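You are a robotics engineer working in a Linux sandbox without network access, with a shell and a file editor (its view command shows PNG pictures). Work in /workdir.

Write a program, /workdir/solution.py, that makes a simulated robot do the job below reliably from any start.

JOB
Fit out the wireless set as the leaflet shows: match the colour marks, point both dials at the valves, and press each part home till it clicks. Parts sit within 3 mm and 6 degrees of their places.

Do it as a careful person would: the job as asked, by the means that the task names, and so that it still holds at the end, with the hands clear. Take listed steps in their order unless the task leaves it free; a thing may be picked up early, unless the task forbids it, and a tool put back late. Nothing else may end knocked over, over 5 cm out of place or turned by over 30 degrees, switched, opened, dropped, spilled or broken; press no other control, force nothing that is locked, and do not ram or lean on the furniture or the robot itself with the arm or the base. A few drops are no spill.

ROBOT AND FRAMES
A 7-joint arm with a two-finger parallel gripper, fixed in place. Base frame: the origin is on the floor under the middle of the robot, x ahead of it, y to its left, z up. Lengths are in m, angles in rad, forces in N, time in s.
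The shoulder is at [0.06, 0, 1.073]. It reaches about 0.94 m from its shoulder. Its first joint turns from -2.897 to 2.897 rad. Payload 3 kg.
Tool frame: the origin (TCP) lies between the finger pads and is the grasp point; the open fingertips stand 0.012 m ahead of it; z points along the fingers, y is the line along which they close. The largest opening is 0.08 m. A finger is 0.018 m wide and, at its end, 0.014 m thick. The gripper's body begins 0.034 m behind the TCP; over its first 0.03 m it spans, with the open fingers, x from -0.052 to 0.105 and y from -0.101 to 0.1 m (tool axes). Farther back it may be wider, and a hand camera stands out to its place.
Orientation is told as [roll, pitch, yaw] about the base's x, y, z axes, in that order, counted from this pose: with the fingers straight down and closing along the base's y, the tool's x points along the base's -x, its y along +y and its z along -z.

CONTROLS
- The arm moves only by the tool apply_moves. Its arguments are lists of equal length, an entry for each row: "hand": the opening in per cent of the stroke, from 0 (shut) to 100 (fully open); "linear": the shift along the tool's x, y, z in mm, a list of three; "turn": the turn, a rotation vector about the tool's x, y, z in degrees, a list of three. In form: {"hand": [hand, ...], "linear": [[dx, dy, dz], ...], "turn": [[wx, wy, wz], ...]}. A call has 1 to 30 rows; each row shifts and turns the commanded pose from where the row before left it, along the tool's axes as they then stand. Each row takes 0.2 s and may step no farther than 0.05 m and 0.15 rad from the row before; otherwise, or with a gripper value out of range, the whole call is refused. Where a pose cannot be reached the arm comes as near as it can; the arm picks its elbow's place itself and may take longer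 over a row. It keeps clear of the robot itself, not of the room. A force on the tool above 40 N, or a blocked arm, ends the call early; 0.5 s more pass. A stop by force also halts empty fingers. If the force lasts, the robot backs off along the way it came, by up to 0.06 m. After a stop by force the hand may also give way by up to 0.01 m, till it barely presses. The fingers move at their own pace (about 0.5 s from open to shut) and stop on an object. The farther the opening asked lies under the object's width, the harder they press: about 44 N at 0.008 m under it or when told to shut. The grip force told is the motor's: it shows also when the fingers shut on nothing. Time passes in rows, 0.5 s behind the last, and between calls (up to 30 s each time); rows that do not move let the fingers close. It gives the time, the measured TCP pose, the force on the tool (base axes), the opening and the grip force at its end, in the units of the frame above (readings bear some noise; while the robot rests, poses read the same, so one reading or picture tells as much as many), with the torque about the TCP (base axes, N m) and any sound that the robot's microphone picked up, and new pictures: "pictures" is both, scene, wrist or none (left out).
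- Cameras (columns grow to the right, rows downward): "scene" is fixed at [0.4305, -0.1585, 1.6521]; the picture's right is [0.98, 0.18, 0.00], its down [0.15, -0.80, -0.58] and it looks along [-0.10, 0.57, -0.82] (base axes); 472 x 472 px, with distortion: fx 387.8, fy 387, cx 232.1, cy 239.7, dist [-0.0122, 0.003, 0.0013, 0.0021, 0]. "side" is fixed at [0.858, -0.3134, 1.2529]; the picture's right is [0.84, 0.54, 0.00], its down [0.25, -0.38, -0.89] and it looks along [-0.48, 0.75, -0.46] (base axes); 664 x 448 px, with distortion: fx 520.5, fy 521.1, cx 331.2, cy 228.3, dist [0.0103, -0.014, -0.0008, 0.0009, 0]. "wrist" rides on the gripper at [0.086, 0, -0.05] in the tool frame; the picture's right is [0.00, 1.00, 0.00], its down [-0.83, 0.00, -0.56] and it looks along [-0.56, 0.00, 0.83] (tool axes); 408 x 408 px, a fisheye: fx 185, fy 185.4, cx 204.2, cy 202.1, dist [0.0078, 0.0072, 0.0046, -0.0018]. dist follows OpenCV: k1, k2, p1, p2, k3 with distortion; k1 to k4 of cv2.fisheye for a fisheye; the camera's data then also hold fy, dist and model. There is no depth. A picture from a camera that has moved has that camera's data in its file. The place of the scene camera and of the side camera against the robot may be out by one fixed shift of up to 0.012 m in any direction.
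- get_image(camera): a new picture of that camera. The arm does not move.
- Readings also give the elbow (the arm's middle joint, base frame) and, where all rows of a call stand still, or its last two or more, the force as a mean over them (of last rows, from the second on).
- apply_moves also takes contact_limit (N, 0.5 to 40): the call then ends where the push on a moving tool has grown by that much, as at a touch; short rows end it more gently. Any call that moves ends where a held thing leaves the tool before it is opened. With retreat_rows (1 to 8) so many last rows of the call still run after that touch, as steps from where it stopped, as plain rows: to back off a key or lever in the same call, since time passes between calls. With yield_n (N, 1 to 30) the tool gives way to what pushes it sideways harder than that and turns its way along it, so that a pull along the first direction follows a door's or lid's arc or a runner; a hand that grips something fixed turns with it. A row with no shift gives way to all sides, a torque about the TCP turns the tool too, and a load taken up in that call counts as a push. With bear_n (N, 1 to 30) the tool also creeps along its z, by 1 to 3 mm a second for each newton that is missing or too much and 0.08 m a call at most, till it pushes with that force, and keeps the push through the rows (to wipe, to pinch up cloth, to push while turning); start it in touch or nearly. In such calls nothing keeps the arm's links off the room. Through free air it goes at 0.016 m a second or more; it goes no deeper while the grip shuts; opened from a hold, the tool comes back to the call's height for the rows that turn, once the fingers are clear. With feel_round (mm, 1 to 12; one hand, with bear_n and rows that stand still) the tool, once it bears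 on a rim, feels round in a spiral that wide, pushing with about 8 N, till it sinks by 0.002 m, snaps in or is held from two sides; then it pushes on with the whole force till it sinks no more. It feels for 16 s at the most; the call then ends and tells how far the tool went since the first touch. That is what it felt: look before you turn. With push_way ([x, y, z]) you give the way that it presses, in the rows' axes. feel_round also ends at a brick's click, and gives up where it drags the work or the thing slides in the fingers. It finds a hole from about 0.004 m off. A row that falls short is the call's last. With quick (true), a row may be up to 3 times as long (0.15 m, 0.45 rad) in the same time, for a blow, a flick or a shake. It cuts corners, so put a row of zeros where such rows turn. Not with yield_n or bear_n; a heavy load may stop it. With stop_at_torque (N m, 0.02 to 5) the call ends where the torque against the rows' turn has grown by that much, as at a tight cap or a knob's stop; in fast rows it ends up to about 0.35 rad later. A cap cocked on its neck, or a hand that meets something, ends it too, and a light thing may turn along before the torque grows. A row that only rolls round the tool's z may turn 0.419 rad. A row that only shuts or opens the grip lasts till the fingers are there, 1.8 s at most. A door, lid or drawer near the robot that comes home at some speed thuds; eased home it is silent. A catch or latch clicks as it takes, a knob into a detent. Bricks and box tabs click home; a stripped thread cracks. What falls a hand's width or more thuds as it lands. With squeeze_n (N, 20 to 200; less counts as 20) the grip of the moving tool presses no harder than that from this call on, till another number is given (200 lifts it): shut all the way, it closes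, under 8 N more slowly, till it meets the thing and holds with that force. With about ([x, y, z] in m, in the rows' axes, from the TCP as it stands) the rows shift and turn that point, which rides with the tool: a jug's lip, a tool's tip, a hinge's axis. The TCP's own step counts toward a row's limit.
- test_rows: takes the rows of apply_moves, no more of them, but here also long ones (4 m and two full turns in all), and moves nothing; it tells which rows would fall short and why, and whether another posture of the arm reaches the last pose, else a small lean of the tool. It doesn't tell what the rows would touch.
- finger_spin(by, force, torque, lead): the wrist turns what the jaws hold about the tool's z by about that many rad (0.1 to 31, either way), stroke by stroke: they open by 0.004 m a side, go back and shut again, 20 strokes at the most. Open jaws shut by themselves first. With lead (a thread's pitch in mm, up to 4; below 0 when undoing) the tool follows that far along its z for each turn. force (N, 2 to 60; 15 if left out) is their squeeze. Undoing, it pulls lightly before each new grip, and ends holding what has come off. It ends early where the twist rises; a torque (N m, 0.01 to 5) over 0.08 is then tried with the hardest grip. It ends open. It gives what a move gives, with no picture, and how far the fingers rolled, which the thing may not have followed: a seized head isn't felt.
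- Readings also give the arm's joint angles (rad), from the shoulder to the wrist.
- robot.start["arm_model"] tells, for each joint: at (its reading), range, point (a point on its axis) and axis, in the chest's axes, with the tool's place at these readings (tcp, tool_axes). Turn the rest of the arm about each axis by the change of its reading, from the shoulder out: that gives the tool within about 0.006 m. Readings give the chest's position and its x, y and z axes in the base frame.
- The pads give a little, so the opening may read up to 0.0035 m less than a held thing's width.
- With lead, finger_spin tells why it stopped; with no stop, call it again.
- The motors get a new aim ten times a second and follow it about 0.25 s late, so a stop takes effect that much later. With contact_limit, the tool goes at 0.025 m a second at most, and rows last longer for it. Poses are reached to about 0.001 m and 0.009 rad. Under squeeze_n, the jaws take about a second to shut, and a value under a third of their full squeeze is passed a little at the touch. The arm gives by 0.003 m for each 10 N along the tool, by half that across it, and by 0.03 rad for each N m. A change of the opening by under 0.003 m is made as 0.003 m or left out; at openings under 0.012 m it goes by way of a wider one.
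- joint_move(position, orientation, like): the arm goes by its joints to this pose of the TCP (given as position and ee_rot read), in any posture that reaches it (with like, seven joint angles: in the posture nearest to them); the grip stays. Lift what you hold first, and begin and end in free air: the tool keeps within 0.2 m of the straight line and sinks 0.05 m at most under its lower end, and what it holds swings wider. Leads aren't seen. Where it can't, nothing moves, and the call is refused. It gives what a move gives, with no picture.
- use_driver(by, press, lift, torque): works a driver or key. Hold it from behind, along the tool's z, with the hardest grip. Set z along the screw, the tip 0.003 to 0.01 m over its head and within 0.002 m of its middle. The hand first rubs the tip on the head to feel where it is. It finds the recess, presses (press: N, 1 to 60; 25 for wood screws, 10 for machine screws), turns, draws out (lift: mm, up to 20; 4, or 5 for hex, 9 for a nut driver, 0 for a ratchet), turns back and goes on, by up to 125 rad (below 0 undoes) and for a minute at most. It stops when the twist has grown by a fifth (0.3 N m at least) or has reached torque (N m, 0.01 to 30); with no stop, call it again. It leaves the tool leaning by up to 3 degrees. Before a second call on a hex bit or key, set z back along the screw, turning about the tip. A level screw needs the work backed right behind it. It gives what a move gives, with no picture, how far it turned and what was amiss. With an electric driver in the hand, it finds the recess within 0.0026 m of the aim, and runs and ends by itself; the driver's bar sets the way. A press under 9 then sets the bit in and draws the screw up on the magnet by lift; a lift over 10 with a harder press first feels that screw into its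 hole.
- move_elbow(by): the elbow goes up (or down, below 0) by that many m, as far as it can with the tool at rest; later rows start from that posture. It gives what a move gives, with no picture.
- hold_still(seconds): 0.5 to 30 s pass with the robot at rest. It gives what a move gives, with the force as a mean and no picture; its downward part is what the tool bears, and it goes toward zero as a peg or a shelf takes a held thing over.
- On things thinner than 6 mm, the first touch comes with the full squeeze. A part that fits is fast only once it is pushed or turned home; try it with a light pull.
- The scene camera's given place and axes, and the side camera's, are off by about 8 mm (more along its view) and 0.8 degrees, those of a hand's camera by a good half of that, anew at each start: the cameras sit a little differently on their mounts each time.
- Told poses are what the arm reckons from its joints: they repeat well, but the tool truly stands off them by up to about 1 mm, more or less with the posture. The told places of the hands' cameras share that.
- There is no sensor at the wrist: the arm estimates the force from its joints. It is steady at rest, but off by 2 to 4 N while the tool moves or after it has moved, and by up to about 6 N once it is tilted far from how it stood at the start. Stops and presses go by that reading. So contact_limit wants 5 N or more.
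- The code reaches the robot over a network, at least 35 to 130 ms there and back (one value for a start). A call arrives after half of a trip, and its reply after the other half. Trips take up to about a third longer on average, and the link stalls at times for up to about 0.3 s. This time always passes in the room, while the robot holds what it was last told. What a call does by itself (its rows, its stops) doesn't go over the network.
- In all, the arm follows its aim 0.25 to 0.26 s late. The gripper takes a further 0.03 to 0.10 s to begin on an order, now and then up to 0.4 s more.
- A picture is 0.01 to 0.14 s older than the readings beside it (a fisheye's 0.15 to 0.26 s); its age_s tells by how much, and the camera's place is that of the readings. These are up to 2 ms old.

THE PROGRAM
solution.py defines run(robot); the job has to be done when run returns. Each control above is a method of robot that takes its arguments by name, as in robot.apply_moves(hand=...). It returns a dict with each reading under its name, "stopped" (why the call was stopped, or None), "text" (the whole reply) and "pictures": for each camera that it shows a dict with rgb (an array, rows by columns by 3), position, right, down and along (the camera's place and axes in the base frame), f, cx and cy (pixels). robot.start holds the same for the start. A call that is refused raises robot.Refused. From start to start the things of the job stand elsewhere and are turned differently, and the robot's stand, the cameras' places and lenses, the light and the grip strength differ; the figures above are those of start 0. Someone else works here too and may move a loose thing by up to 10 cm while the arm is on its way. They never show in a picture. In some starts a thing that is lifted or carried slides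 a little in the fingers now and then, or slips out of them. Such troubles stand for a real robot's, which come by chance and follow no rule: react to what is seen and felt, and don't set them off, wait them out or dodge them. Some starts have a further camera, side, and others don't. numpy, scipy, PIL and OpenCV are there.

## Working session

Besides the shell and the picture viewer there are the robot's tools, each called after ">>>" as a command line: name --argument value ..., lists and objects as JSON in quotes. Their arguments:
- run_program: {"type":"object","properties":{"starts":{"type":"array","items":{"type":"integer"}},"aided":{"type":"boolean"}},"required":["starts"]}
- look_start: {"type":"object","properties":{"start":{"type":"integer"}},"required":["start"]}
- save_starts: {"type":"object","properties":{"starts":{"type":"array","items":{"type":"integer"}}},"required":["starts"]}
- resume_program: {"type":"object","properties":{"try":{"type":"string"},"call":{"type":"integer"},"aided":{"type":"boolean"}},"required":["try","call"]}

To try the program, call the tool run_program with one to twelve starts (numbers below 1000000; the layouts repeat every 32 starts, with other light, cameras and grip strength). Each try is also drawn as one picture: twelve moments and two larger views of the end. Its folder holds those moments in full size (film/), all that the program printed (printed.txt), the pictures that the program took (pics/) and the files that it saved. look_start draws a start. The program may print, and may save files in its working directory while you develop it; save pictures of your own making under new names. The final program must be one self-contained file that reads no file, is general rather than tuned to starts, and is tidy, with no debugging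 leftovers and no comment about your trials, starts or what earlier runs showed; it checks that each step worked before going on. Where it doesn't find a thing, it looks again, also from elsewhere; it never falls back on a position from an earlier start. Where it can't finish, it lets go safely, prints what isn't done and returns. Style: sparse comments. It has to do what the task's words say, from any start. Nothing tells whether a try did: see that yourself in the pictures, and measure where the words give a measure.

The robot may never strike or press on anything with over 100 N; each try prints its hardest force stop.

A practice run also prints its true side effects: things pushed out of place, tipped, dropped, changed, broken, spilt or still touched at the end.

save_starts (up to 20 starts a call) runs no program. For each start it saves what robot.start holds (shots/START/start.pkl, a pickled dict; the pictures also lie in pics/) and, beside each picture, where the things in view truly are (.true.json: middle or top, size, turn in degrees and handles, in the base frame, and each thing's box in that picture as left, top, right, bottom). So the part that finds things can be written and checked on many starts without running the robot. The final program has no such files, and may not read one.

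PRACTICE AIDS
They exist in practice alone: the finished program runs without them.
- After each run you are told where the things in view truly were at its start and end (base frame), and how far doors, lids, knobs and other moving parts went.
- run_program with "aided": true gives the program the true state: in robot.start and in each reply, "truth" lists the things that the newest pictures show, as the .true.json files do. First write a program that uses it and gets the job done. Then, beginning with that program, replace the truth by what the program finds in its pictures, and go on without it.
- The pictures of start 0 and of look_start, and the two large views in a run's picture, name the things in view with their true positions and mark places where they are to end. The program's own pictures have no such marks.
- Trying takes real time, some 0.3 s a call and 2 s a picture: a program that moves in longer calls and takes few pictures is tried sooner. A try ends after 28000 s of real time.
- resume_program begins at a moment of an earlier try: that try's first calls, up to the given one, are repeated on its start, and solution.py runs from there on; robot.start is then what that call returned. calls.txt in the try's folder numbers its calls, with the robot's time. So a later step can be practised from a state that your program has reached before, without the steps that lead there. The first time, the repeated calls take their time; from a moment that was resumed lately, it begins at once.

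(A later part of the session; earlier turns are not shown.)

```bash
cd /workdir && sed -n 1,660p solution.py
```

```text
"""Fits out the wireless set: knobs, dials, links and detector, coils, valves."""
import os
import re
from collections import Counter, namedtuple
from functools import lru_cache
from itertools import product

os.environ.setdefault("OPENBLAS_NUM_THREADS", "1")

import cv2
import numpy as np
from scipy import ndimage
from scipy.optimize import least_squares
from scipy.spatial.transform import Rotation

cv2.setNumThreads(1)

MM = 0.001
DEG = np.pi / 180
EX, EY, EZ = np.eye(3)
AROUND = np.vstack([np.eye(3), -np.eye(3)])
DOWN = np.diag([-1.0, 1.0, -1.0])
SIGHTS = np.array([[np.sqrt(1 - z * z) * np.cos(2.4 * i), np.sqrt(1 - z * z) * np.sin(2.4 * i), z]
                   for i, z in enumerate(np.linspace(-1, 1, 120))])


# ---------------------------------------------------------------- geometry

def unit(v):
    v = np.asarray(v, float)
    return v / (np.linalg.norm(v, axis=-1, keepdims=True) + 1e-12)


def rot(vector):
    return Rotation.from_rotvec(np.array(vector)).as_matrix()


def rotvec(matrix):
    return Rotation.from_matrix(np.array(matrix)).as_rotvec()


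def angle(a, b):
    return np.arccos(np.clip(unit(a) @ unit(b), -1, 1))


def turn_onto(a, b):
    return rot(unit(np.cross(a, b)) * angle(a, b))


def lean(yaw, tilt=0, roll=0):
    """Tool axes; the hand leans towards yaw (away, for a negative tilt), its camera lies opposite."""
    angles = np.stack(np.broadcast_arrays(roll, tilt, yaw), -1)
    return Rotation.from_euler("xyz", angles, degrees=True).as_matrix() @ DOWN


def combinations(*values):
    """Every combination of the values, as one array for each of them."""
    return np.array(list(product(*values)), float).T


class Pose:
    """A place with its axes, or an array of them."""

    def __init__(self, p=(0, 0, 0), R=np.eye(3)):
        p, R = np.array(p, float), np.array(R, float)
        size = np.broadcast_shapes(p.shape[:-1], R.shape[:-2])
        self.p, self.R = np.broadcast_to(p, (*size, 3)), np.broadcast_to(R, (*size, 3, 3))

    def __call__(self, points):
        origin = self.p if self.p.ndim == 1 else self.p[..., None, :]
        return np.asarray(points) @ self.R.swapaxes(-1, -2) + origin

    def __matmul__(self, other):
        return Pose(self.p + (self.R @ other.p[..., None])[..., 0], self.R @ other.R)

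    def __getitem__(self, index):
        return Pose(self.p[index], self.R[index])

    def inv(self):
        return Pose(-self.R.T @ self.p, self.R.T)

    def shifted(self, by):
        return Pose(self.p + by, self.R)

    def turned(self, by, about=None):
        about = self.p if about is None else about
        return Pose(about + by @ (self.p - about), by @ self.R)

    def towards(self, other, share):
        turn = rot(share * rotvec(other.R @ self.R.T))
        return Pose(self.p + share * (other.p - self.p), turn @ self.R)


def alike(a, b, degrees):
    """Whether the axes of two poses, or arrays of them, differ by less than so many degrees."""
    return (a.R * b.R).sum((-1, -2)) > 1 + 2 * np.cos(degrees * DEG)


def stack(poses):
    return Pose([pose.p for pose in poses], [pose.R for pose in poses])


def spins(count):
    return Pose(R=rot(np.arange(count)[:, None] * EZ * 2 * np.pi / count))


# ---------------------------------------------------------------- solid models

class Shape:
    """Boxes and turned surfaces, given in mm, each with a material."""

    def __init__(self, step=2.0):
        self.step = step * MM
        self.boxes, self.cones, self.circles, self.lines = [], [], [], []

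    def box(self, material, centre, size, edges=True):
        centre, half = np.array(centre) * MM, np.array(size) * MM / 2
        self.boxes.append((centre, half, MATERIAL[material]))
        for axis in range(3 if edges else 0):
            a, b = np.eye(3)[[(axis + 1) % 3, (axis + 2) % 3]] * half
            reach = np.eye(3)[axis] * half
            for corner in (a + b, a - b, b - a, -a - b):
                if min(size) > 0.5 or corner[2] > 0:
                    self.lines.append((centre + corner - reach, centre + corner + reach))
        return self

    def turned(self, centre, profile, axis=2):
        """profile: (radius, height, material up to the next point), anticlockwise."""
        frame = Pose(np.array(centre) * MM, np.roll(np.eye(3), 2 - axis, axis=1))
        points = np.array([row[:2] for row in profile], float) * MM
        steps = unit(np.diff(points, axis=0))
        normals = steps[:, ::-1] * [1, -1]
        for i, row in enumerate(profile[:-1]):
            self.cones.append((frame, *points[i], *points[i + 1], MATERIAL[row[2]]))
        for i, (radius, height) in enumerate(points):
            before, after = max(i - 1, 0), min(i, len(steps) - 1)
            marked = (before == after or steps[before] @ steps[after] < 0.7
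                      or profile[before][2] != profile[after][2])
            if radius > 0:
                self.circles.append((frame, radius, height, marked, normals[[before, after]]))
        return self

    def cast(self, origin, rays):
        """Depth and material (-1 for none) along each ray."""
        depth, material = np.full(len(rays), np.inf), np.full(len(rays), -1)

        def keep(t, valid, kind):
            nearer = valid & (t > 0) & (t < depth)
            depth[nearer], material[nearer] = t[nearer], kind

        with np.errstate(all="ignore"):
            inverse = 1 / rays
            for centre, half, kind in self.boxes:
                mid, spread = (centre - origin) * inverse, np.abs(half * inverse)
                enter = (mid - spread).max(1)
                keep(enter, enter <= (mid + spread).min(1), kind)
            last = None
            for frame, r0, h0, r1, h1, kind in self.cones:
                if frame is not last:
                    last = frame
                    ox, oy, oz = ((origin - frame.p) @ frame.R).T
                    dx, dy, dz = (rays @ frame.R).T
                    dd, od, oo = dx * dx + dy * dy, ox * dx + oy * dy, ox * ox + oy * oy
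                if abs(h1 - h0) < 1e-6:
                    t = (h0 - oz) / dz
                    square = dd * t * t + 2 * od * t + oo
                    keep(t, (square - r0 * r0) * (square - r1 * r1) <= 0, kind)
                    continue
                slope = (r1 - r0) / (h1 - h0)
                radius, growth = r0 + slope * (oz - h0), slope * dz
                a, b = dd - growth * growth, od - radius * growth
                root = np.sqrt(b * b - a * (oo - radius * radius))
                for t in ((-b - root) / a, (-b + root) / a):
                    height = oz + t * dz
                    keep(t, (height - h0) * (height - h1) <= 0, kind)
        return depth, material

    def shares(self, length, least=1):
        count = max(least, int(length / self.step))
        return (np.arange(count)[:, None] + 0.5) / count

    def outline(self, eye):
        """Points and tangents of all edges and silhouettes as seen from eye."""
        lines, points, tangents = list(self.lines), [], []
        for frame, r0, h0, r1, h1, _ in self.cones:
            e = frame.inv()(eye)
            if abs(h1 - h0) < 1e-6:
                continue
            cosine = (r0 + (r1 - r0) / (h1 - h0) * (e[2] - h0)) / (np.hypot(*e[:2]) + 1e-9)
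            for side in (-1, 1) if abs(cosine) < 1 else ():
                at = np.arctan2(e[1], e[0]) + side * np.arccos(cosine)
                out = np.array([np.cos(at), np.sin(at), 0])
                lines.append((frame(r0 * out + h0 * EZ), frame(r1 * out + h1 * EZ)))
        for a, b in lines:
            points.append(a + self.shares(np.linalg.norm(b - a)) * (b - a))
            tangents.append(np.broadcast_to(unit(b - a), points[-1].shape))
        for frame, radius, height, marked, normals in self.circles:
            at = 2 * np.pi * self.shares(2 * np.pi * radius, 8)
            out = np.cos(at) * EX + np.sin(at) * EY
            if not marked:
                sight = frame.inv()(eye) - radius * out - height * EZ
                facing = np.c_[(sight * out).sum(1), sight[:, 2]] @ normals.T
                out = out[facing.prod(1) < 0]
            points.append(frame(radius * out + height * EZ))
            tangents.append(out[:, [1, 0, 2]] * [-1, 1, 0] @ frame.R.T)
        return np.vstack(points), np.vstack(tangents)

    def edges(self, eye, gap):
        """The outline that eye sees: points, tangents, normals and the materials on both sides."""
        points, tangents = self.outline(eye)
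        rays, distance = unit(points - eye), np.linalg.norm(points - eye, axis=1)
        good = self.cast(eye, rays)[0] > distance - 0.8 * MM
        good &= np.abs((rays * tangents).sum(1)) < 0.95
        across = unit(np.cross(rays, tangents))[good]
        sides = [self.cast(eye, unit(rays[good] + side * across))[1] for side in (-gap, gap)]
        return points[good], tangents[good], across, np.array(sides).T

    @lru_cache(None)
    def skin(self, step):
        """Evenly spread surface points with their normals, materials and areas."""
        patches = []

        def spread(length):
            count = max(1, round(length / (step * MM)))
            return (np.arange(count) + 0.5) / count

        for centre, half, kind in self.boxes:
            for normal in AROUND:
                a, b = (np.roll(np.abs(normal), k) * 2 * half for k in (1, 2))
                u, v = np.meshgrid(spread(a.sum()) - 0.5, spread(b.sum()) - 0.5)
                points = centre + normal * half + u.reshape(-1, 1) * a + v.reshape(-1, 1) * b
                patches.append((points, normal, kind, a.sum() * b.sum()))
        for frame, r0, h0, r1, h1, kind in self.cones:
            length = np.hypot(r1 - r0, h1 - h0)
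            shares = spread(length)
            for share in shares:
                radius, height = r0 + share * (r1 - r0), h0 + share * (h1 - h0)
                at = 2 * np.pi * (spread(2 * np.pi * radius)[:, None] + share)
                out = np.cos(at) * EX + np.sin(at) * EY
                normals = unit(out * (h1 - h0) - EZ * (r1 - r0)) @ frame.R.T
                patches.append((frame(radius * out + height * EZ), normals, kind,
                                2 * np.pi * radius * length / len(shares)))
        table = np.vstack([np.c_[p, np.broadcast_to(n, p.shape), np.tile((k, a / len(p)), (len(p), 1))]
                           for p, n, k, a in patches])
        return table[:, :3], table[:, 3:6], table[:, 6].astype(int), table[:, 7]

    @lru_cache(None)
    def exposure(self, step):
        """The area that each skin point shows towards each of the SIGHTS."""
        points, normals, _, areas = self.skin(step)
        rays = np.repeat(-SIGHTS, len(points), axis=0)
        depth = self.cast(np.tile(points, (len(SIGHTS), 1)) - rays, rays)[0]
        visible = (depth > 1 - 0.3 * MM).reshape(len(SIGHTS), -1)
        return visible * np.maximum(SIGHTS @ normals.T, 0) * areas


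# Log brightness, redness and blueness of each material against the table: mean and spread.
COLOURS = dict(
    table=(0.0, 0.08, 0.0, 0.012, 0.0, 0.012), shadow=(-0.35, 0.25, 0.0, 0.02, 0.0, 0.018),
    wood=(-0.05, 0.25, 0.28, 0.04, -0.33, 0.05), black=(-1.22, 0.4, 0.08, 0.055, -0.01, 0.055),
    white=(0.45, 0.25, 0.025, 0.03, 0.01, 0.025), cream=(0.2, 0.35, 0.085, 0.03, -0.13, 0.04),
    brass=(-0.45, 0.4, 0.21, 0.085, -0.38, 0.15), red=(-0.7, 0.35, 1.0, 0.17, -0.06, 0.07),
    yellow=(-0.15, 0.4, 0.18, 0.06, -0.82, 0.15), green=(-0.55, 0.35, -0.52, 0.14, -0.51, 0.09),
    blue=(-0.7, 0.4, -0.15, 0.15, 0.45, 0.15), orange=(-0.4, 0.4, 0.52, 0.08, -0.55, 0.13),
    brown=(-1.2, 0.4, 0.28, 0.09, -0.1, 0.1), silver=(-0.15, 0.35, 0.09, 0.08, -0.04, 0.08),
    blue_glass=(-1.25, 0.35, 0.02, 0.12, 0.33, 0.17), glass=(-0.9, 0.45, 0.11, 0.11, -0.11, 0.15),
    orange_glass=(-1.1, 0.3, 0.65, 0.18, -0.27, 0.14), hole=(-1.5, 0.4, 0.25, 0.12, -0.3, 0.15))
MATERIAL = {name: i for i, name in enumerate(COLOURS)}
MEAN, SPREAD = np.array(list(COLOURS.values())).reshape(-1, 3, 2).transpose(2, 0, 1)
TINT = np.exp(MEAN @ [[1, 1, 1], [2 / 3, -1 / 3, -1 / 3], [-1 / 3, -1 / 3, 2 / 3]])

# Places on the set, in mm from the middle of its underside: x to the right, y to the back.
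DECK, BLOCK_TOP = 40.5, 54.3
SHAFT_ROW, SOCKET_ROW, VALVE_ROW = -67.4, 4.6, 70.8
KNOB_SHAFTS, DIAL_SHAFTS = (-50, 0, 50), (-118, 118)
SOCKETS = (("red", -122), ("yellow", -68), ("green", -14), ("brass", 38),
           ("white", 84), ("white", 128))
HOLDERS = (("white", -124), ("blue", -62), ("white", 0), ("orange", 62), ("white", 124))


def set_shape():
    shape = Shape(3).box("black", (0, 0, DECK - 2), (318, 208.5, 4))
    for colour, x in SOCKETS:
        shape.box(colour, (x, SOCKET_ROW, DECK), (34, 53, 0.2))
        shape.box("brown", (x, SOCKET_ROW, (DECK + BLOCK_TOP) / 2), (17.6, 37.4, BLOCK_TOP - DECK))
        for y in (-9.5, 9.5):
            shape.turned((x, SOCKET_ROW + y, BLOCK_TOP + 0.1),
                         [(4.4, 0, "brass"), (1.9, 0, "hole"), (0, 0, "hole")])
    for colour, x in HOLDERS:
        shape.turned((x, VALVE_ROW, DECK + 0.1),
                     [(26, 0, colour), (18, 0, "hole"), (18, 8.3, "silver"), (14.3, 8.3, "hole"),
                      (14.3, 0, colour), (0, 0, colour)])
    for x in KNOB_SHAFTS + DIAL_SHAFTS:
        shape.turned((x, SHAFT_ROW, DECK),
                     [(5.6, 2, "silver"), (2.7, 2, "brass"), (2.7, 12, "brass"), (0, 12, "brass")])
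    return shape


SET = set_shape()
PLINTH = Shape().box("brown", (0, 0, 18), (330, 221, 36))


def with_pins(shape):
    for y in (-9.5, 9.5):
        shape.turned((0, y, 0), [(0, -12, "brass"), (1.2, -12, "brass"), (2, -10, "brass"),
                                 (2, 0, "brass")])
    return shape


def coil_shape(colour, radius):
    shape = with_pins(Shape().box("black", (0, 0, 6.5), (16, 32, 13)))
    return shape.turned((0, 0, 12 + radius),
                        [(11.5, -8, "wood"), (13.3, -8, colour), (radius, -8, colour),
                         (radius, 8, colour), (13.3, 8, "wood"), (11.5, 8, "hole"),
                         (11.5, -8, "hole")], axis=0)


def detector_shape():
    shape = with_pins(Shape().box("black", (0, 0, 6.5), (16, 34, 13)))
    return shape.turned((0, 0, 21.4), [(0, -17, "brass"), (8.7, -17, "brass"), (8.7, -11, "brass"),
                                       (7.5, -11, "glass"), (7.5, 11, "brass"), (8.7, 11, "brass"),
                                       (8.7, 17, "brass"), (0, 17, "brass")], axis=1)


def round_shape(material, profile):
    return Shape().turned((0, 0, 0), [(radius, height, material) for radius, height in profile])


def valve_shape(band, glass):
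    bulb = ((13.2, 27), (13.7, 34), (16.5, 42), (19, 50), (20, 58), (19.8, 65), (16, 71), (11, 76),
            (3, 81), (0, 87))
    return Shape().turned((0, 0, 0), [(0, 0, "brown"), (13.1, 0, "brown"), (13.1, 17, "brown"),
                                      (14, 17, band), (14, 24.5, "brown")]
                          + [(radius, height, glass) for radius, height in bulb])


COILS, VALVES = dict(red=21, yellow=23, green=25), ("silver", "blue", "orange")
< truncated lines 338-347 >
...e", "silver"), blue=valve_shape("blue", "blue_glass"),
    orange=valve_shape("orange", "orange_glass"))

# How high valves stand in their racks, and plugs on their boards.
RACK_FLOOR, BOARD_TOP = 7.5 * MM, 19 * MM

# A way to rest: the part's axes and the height of its middle (None: on anything level).
Rest = namedtuple("Rest", "R height")
# How a kind is told: its chief materials, their middle, their blob's size, its ways to rest.
Kind = namedtuple("Kind", "looks middle blob rests")


def describe(looks, middle, blob, lying=None):
    rests = [Rest(np.eye(3), None if lying else middle * MM)]
    for side in (-1, 1) if lying else ():
        rests.append(Rest(rot(EY * side * lying[0] * DEG), lying[1] * MM))
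    return Kind(looks, EZ * middle * MM, blob, rests)


KINDS = dict(
    green=describe(["green"], 37, 13, (90, 8)), yellow=describe(["yellow"], 35, 12, (90, 8)),
    red=describe(["red"], 33, 11, (90, 8)), dial=describe(["black"], 12, 13),
    blue=describe(["blue_glass"], 57, 11, (84, 19.4)),
    orange=describe(["orange_glass"], 57, 11, (84, 19.4)),
    silver=describe(["silver"], 57, 11, (84, 19.4)), knob=describe(["cream"], 12, 7),
    link=describe(["white"], 12, 8, (90, 8)),
    detector=describe(["brass", "black", "glass"], 14, 9, (90, 8.3)))


def symmetries(kind):
    return spins(1 if kind == "dial" else 24 if kind == "knob" or kind in VALVES else 2)


def levelled(kind, pose):
    """The same pose with a round part's y axis laid level."""
    z = pose.R[:, 2]
    if len(symmetries(kind).p) < 3 or abs(z[2]) > 0.98:
        return pose
    y = unit(np.cross(z, EZ))
    return Pose(pose.p, np.c_[np.cross(y, z), y, z])


def seats(row, z, *places):
    return [(kind, Pose(np.array([x, row, z]) * MM)) for kind, x in places]


# The leaflet's steps: the parts of each, with their seats in the set's frame.
STEPS = (seats(SHAFT_ROW, DECK + 2.5, *(("knob", x) for x in KNOB_SHAFTS)),
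         seats(SHAFT_ROW, DECK + 2.5, *(("dial", x) for x in DIAL_SHAFTS)),
         seats(SOCKET_ROW, BLOCK_TOP, ("link", 128), ("link", 84), ("detector", 38)),
         seats(SOCKET_ROW, BLOCK_TOP, *SOCKETS[2::-1]),
         seats(VALVE_ROW, DECK, *((colour.replace("white", "silver"), x) for colour, x in HOLDERS)))


def finger_shape(opening, shape=None):
    shape, inner = shape or Shape(), opening / MM / 2
    for side in (-1, 1):
        shape.box("black", (0, side * (inner + 7.3), 2.5), (18, 14.6, 19))
        shape.box("white", (0, side * (inner + 14), -11), (20, 14, 10))
        shape.box("white", (0, side * (inner + 20), -25), (23, 14, 20))
    return shape


def palm_shape():
    return Shape().box("white", (0, 0, -47), (39, 204, 26)).box("white", (0, 0, -86), (52, 206, 52))


# ---------------------------------------------------------------- pictures

class View:
    """A picture with its camera; mount is the correction to the camera's told place."""

    def __init__(self, picture, mount=None, tool=None, opening=0.08):
        self.data, self.rgb = picture, picture["rgb"]
        u, _, v = np.linalg.svd(np.array([picture[k] for k in ("right", "down", "along")]).T)
        self.told = Pose(picture["position"], u @ v)
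        self.mount = Pose() if mount is None else mount
        self.tool, self.hand = tool, finger_shape(opening, palm_shape())
        self.fisheye = picture["model"] == "fisheye"
        self.focal = np.array([picture["f"], picture["fy"]])
        self.middle = np.array([picture["cx"], picture["cy"]])
        self.image = self.rgb.astype(np.float32) / 150

    @property
    def pose(self):
        return self.told @ self.mount

    def bend(self, theta):
        k, square = self.data["dist"], theta * theta
        return 1 + square * (k[0] + square * (k[1] + square * (k[2] + square * k[3])))

    def project(self, points):
        pose = self.pose
        local = (points - pose.p) @ pose.R
        flat, z = local[..., :2], local[..., 2:]
        if self.fisheye:
            radius = np.hypot(flat[..., :1], flat[..., 1:]) + 1e-12
            theta = np.minimum(np.arctan2(radius, z), 1.5)
            return flat * (theta * self.bend(theta) / radius) * self.focal + self.middle
        flat = flat / np.maximum(z, 1e-3)
        square = np.minimum((flat * flat).sum(-1, keepdims=True), 2)
        k = self.data["dist"]
        return flat * (1 + square * (k[0] + square * k[1])) * self.focal + self.middle

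    def pixels(self, points):
        """Rows and columns of the pixels that show the points."""
        u, v = np.moveaxis((self.project(points) + 0.5).astype(int), -1, 0)
        return np.clip(v, 0, self.rgb.shape[0] - 1), np.clip(u, 0, self.rgb.shape[1] - 1)

    def rays(self, pixels):
        flat = (pixels - self.middle) / self.focal
        radius = theta = np.linalg.norm(flat, axis=-1, keepdims=True) + 1e-12
        if not self.fisheye:
            return unit(np.concatenate([flat, np.ones_like(radius)], -1)) @ self.pose.R.T
        for _ in range(5):
            theta = radius / self.bend(np.minimum(theta, 1.5))
        return np.concatenate([flat / radius * np.sin(theta), np.cos(theta)], -1) @ self.pose.R.T

    def sees(self, points):
        pixels, size = self.project(points), np.array(self.rgb.shape[1::-1])
        inside = ((pixels > 3) & (pixels < size - 4)).all(1)
        if self.fisheye:
            inside &= np.linalg.norm(pixels - self.middle, axis=1) < size[0] / 2 - 2
        return inside & ~self.hidden(points, self.hand, self.tool) if self.tool else inside

    def hidden(self, points, shape, pose, slack=0.8 * MM):
        eye = pose.inv()(self.pose.p)
        sight = pose.inv()(points) - eye
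        return shape.cast(eye, unit(sight))[0] < np.linalg.norm(sight, axis=1) - slack


def sample(image, pixels):
    """Bilinear look-up at an array of pixels with two leading axes."""
    return cv2.remap(image, pixels.astype(np.float32), None, cv2.INTER_LINEAR,
                     borderMode=cv2.BORDER_REPLICATE)


class Edges:
    """The visible edges of a shape in one view, matched to the picture along their normals."""

    def __init__(self, view, shape, pose, others=()):
        edges = shape.edges(pose.inv()(view.pose.p), 0.9 / view.focal[0])
        world = pose(edges[0])
        good = view.sees(world)
        for other, at in others:
            good &= ~view.hidden(world, other, at, 2 * MM)
        self.view = view
        self.points, self.tangents, self.across, sides = (a[good] for a in edges)
        self.distinct = sides[:, 0] != sides[:, 1]
        self.outward = self.across * np.diff((sides < 0) * 1.0)
        self.change = np.diff(TINT[np.maximum(sides, 0)], axis=1)[:, 0]
        self.plain = np.linalg.norm(self.change, axis=1) < 0.45

    def match(self, pose, reach, lenient=False):
        """Finds the nearest fitting edge within reach pixels; sets found and weight.

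        With lenient, the colours on both sides of an edge may be any."""
        view, world = self.view, pose(self.points)
        at = view.project(world)
        along = unit(view.project(world + self.tangents @ pose.R.T * 1e-4) - at)
        normal = along[:, ::-1] * [1, -1]
        sideways = view.project(world + self.across @ pose.R.T * 1e-4) - at
        self.normal = normal = normal * np.sign((normal * sideways).sum(1, keepdims=True))
        self.found, self.weight = at, np.zeros(len(at))
        if not len(at):
            return
        offsets = np.arange(-reach - 1, reach + 1.01, 0.25)
        line = at[:, None] + offsets[None, :, None] * normal[:, None]
        profile = sum(sample(view.image, line + s * along[:, None]) for s in (-0.7, 0, 0.7)) / 3
        slope = np.sqrt(profile + 0.03) * 1.5 if lenient else profile
        slope = (slope[:, 6:] - slope[:, :-6]) / 1.5
        strength = np.where(self.plain[:, None] | lenient, np.linalg.norm(slope, axis=2),
                            np.einsum("nkc,nc->nk", slope, unit(self.change)))
        offsets = offsets[4:-4]
        before, peak, after = strength[:, :-2], strength[:, 1:-1], strength[:, 2:]
        merit = np.where((peak >= before) & (peak > after), np.maximum(peak, 0), 0)
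        best = (np.sqrt(merit) * np.exp(-0.5 * (offsets / (0.8 * reach)) ** 2)).argmax(1)
        rows = np.arange(len(at))
        before, peak, after, merit = (a[rows, best] for a in (before, peak, after, merit))
        fine = 0.125 * (after - before) / np.maximum(2 * peak - before - after, 1e-6)
        self.found = at + normal * (offsets[best] + np.clip(fine, -0.125, 0.125))[:, None]
        self.weight = np.clip((merit - 0.03) / 0.15, 0, 1) * np.where(self.plain, 0.3, 1)

    def errors(self, pose):
        """Pixel errors, world points and the errors' gradients by those points."""
        world = pose(self.points)
        moved = self.view.project(world + np.vstack([np.zeros(3), np.eye(3)])[:, None] * 1e-5)
        offsets = ((moved - self.found) * self.normal).sum(2)
        return offsets[0], world, (offsets[1:] - offsets[0]).T / 1e-5


def stiffness(shift, turn, axes=np.eye(3)):
    """Weights of a pose prior, from its spreads in mm and degrees along the given axes."""
    weights = np.zeros((6, 6))
    weights[:3, :3] = axes @ np.diag(1 / (np.ones(3) * shift * MM) ** 2) @ axes.T
    weights[3:, 3:] = axes @ np.diag(1 / (np.ones(3) * turn * DEG) ** 2) @ axes.T
    return weights


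FLAT = stiffness((30, 30, 0.05), (0.005, 0.005, 30))
UPRIGHT = stiffness(30, (0.005, 0.005, 30))
LOOSE = stiffness(30, 3)


def refine(shape, pose, views, prior, reaches=(4, 3, 2, 1.5), others=(), pivot=(0, 0, 0),
           with_mount=False, lenient=False):
    """Fits the pose to the edges in the views; returns it with the share of edges that agree.

    With with_mount, the views' common mount is fitted too."""
    anchor, mount, share = pose, views[0].mount, 0.0
    size = 12 if with_mount else 6
    weights = np.zeros((12, 12))
    weights[:6, :6], weights[6:, 6:] = prior, stiffness((5, 5, 12), 0.6)
    for reach in reaches:
        rows, errors, trust, clear = [], [], [], []
        for view in views:
            edges = Edges(view, shape, pose, others)
            edges.match(pose, reach, lenient)
            error, world, slope = edges.errors(pose)
            eye = view.pose
            rows.append(np.c_[slope, np.cross(world - pose(pivot), slope),
                              -slope @ eye.R, -np.cross(world - eye.p, slope) @ eye.R])
            errors.append(error)
            trust.append(edges.weight)
            clear.append(edges.distinct)
        rows = np.vstack(rows)[:, :size]
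        errors, trust, clear = (np.concatenate(a) for a in (errors, trust, clear))
        if clear.sum() < 8:
            return pose, 0.0
        off = np.r_[pose(pivot) - anchor(pivot), rotvec(pose.R @ anchor.R.T),
                    mount.p, rotvec(mount.R)][:size]
        step, hold = np.zeros(size), weights[:size, :size]
        for _ in range(6):
            w = trust / (1 + ((errors + rows @ step) / (0.3 * reach)) ** 2)
            step = -np.linalg.solve(rows.T @ (rows * w[:, None]) + hold,
                                    rows.T @ (w * errors) + hold @ off)
        pose = pose.turned(rot(step[3:6]), pose(pivot)).shifted(step[:3])
        if with_mount:
            better = mount @ Pose(step[6:9], rot(step[9:]))
            mount.p, mount.R = better.p, better.R
        share = np.mean(((np.abs(errors + rows @ step) < 0.8 + 0.4 * lenient) & (trust > 0.1))[clear])
    return pose, share


def plan_view(view, xs, ys, z):
    """The picture laid onto a level plane, with the mask of what it shows."""
    points = np.stack(np.broadcast_arrays(xs[None, :], ys[:, None], z), -1)
    seen = view.sees(points.reshape(-1, 3)).reshape(points.shape[:2])
    return sample(view.image, view.project(points)) * seen[..., None], seen


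def find_set(view, table, near=None):
    """The set's pose by its pattern of colour marks, with the strength of the match."""
    cell, centre, span = 4 * MM, (0.2, 0.0), 1.1
    if near is not None:
        cell, centre, span = 2 * MM, near.p[:2], 0.26
    xs, ys = (np.arange(c - span, c + span, cell) for c in centre)
    plan = plan_view(view, xs, ys, table + DECK * MM)[0].astype(np.float32)
    ticks = np.arange(-round(0.2 / cell), round(0.2 / cell) + 1) * cell
    grid = np.stack(np.broadcast_arrays(ticks[None, :], ticks[:, None], -2.0), -1)
    material = SET.cast(2 * EZ, unit(grid.reshape(-1, 3)))[1].reshape(grid.shape[:2])
    pattern = TINT[np.maximum(material, 0)].astype(np.float32)

    def contrast(image):
        image = np.dstack([image.mean(2), 2 * (image[..., 0] - image[..., 1]),
                           2 * (image[..., 1] - image[..., 2])])
        return cv2.GaussianBlur(image, (0, 0), 1) - cv2.GaussianBlur(image, (0, 0), 0.02 / cell)

    plan, pattern, best = contrast(plan), contrast(pattern), (-1.0, None)
    pattern *= ndimage.binary_dilation(material >= 0, iterations=2)[..., None]
    facing = 0 if near is None else rotvec(near.R)[2] / DEG
    for turn in np.arange(0, 360, 4.0) if near is None else facing + np.arange(-5, 5.1, 1):
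        spin = cv2.getRotationMatrix2D((len(ticks) // 2,) * 2, -turn, 1)
        match = cv2.matchTemplate(plan, cv2.warpAffine(pattern, spin, pattern.shape[:2]),
                                  cv2.TM_CCORR)
        energy = cv2.boxFilter((plan * plan).sum(2), -1, (int(0.28 / cell),) * 2, normalize=False)
        half = len(ticks) // 2
        match /= np.sqrt((energy[half:-half, half:-half] + 20) * (pattern * pattern).sum())
        row, column = np.unravel_index(match.argmax(), match.shape)
        if match[row, column] > best[0]:
            where = (xs[column + half], ys[row + half], table)
            best = match[row, column], Pose(where, rot(EZ * turn * DEG))
    return best[1], best[0]


def calibrate(views, near):
    """Fits the camera's mount and the set's pose to views from several sides."""
    found = []
    for view in views:
        pose, _ = find_set(view, near.p[2], near)
        pose, share = refine(SET, pose, [view], LOOSE, (9, 6, 4, 3, 2))
        if share > 0.5:
            found.append((view, view.pose.inv() @ pose))
    if len(found) < 3:
        return None
    corners = np.array([[x, y, DECK] for x in (-150, 150) for y in (-100, 100)]) * MM

    def unpack(x):
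        return Pose(x[:3], rot(x[3:6])), near.turned(rot(EZ * x[9])).shifted(x[6:9])

    def errors(x):
        mount, pose = unpack(x)
        gaps = [(view.told @ mount @ seen)(corners) - pose(corners) for view, seen in found]
        return np.r_[np.ravel(gaps), 0.1 * x[:3]] / MM

    mount, pose = unpack(least_squares(errors, np.zeros(10), loss="soft_l1").x)
    views[0].mount.p, views[0].mount.R = mount.p, mount.R
    pose, share = refine(SET, pose, views, UPRIGHT, (4, 3, 2, 1.5, 1.5), with_mount=True)
    return pose if share > 0.5 else None


# ---------------------------------------------------------------- reading the table

def blur(image, sigma):
```

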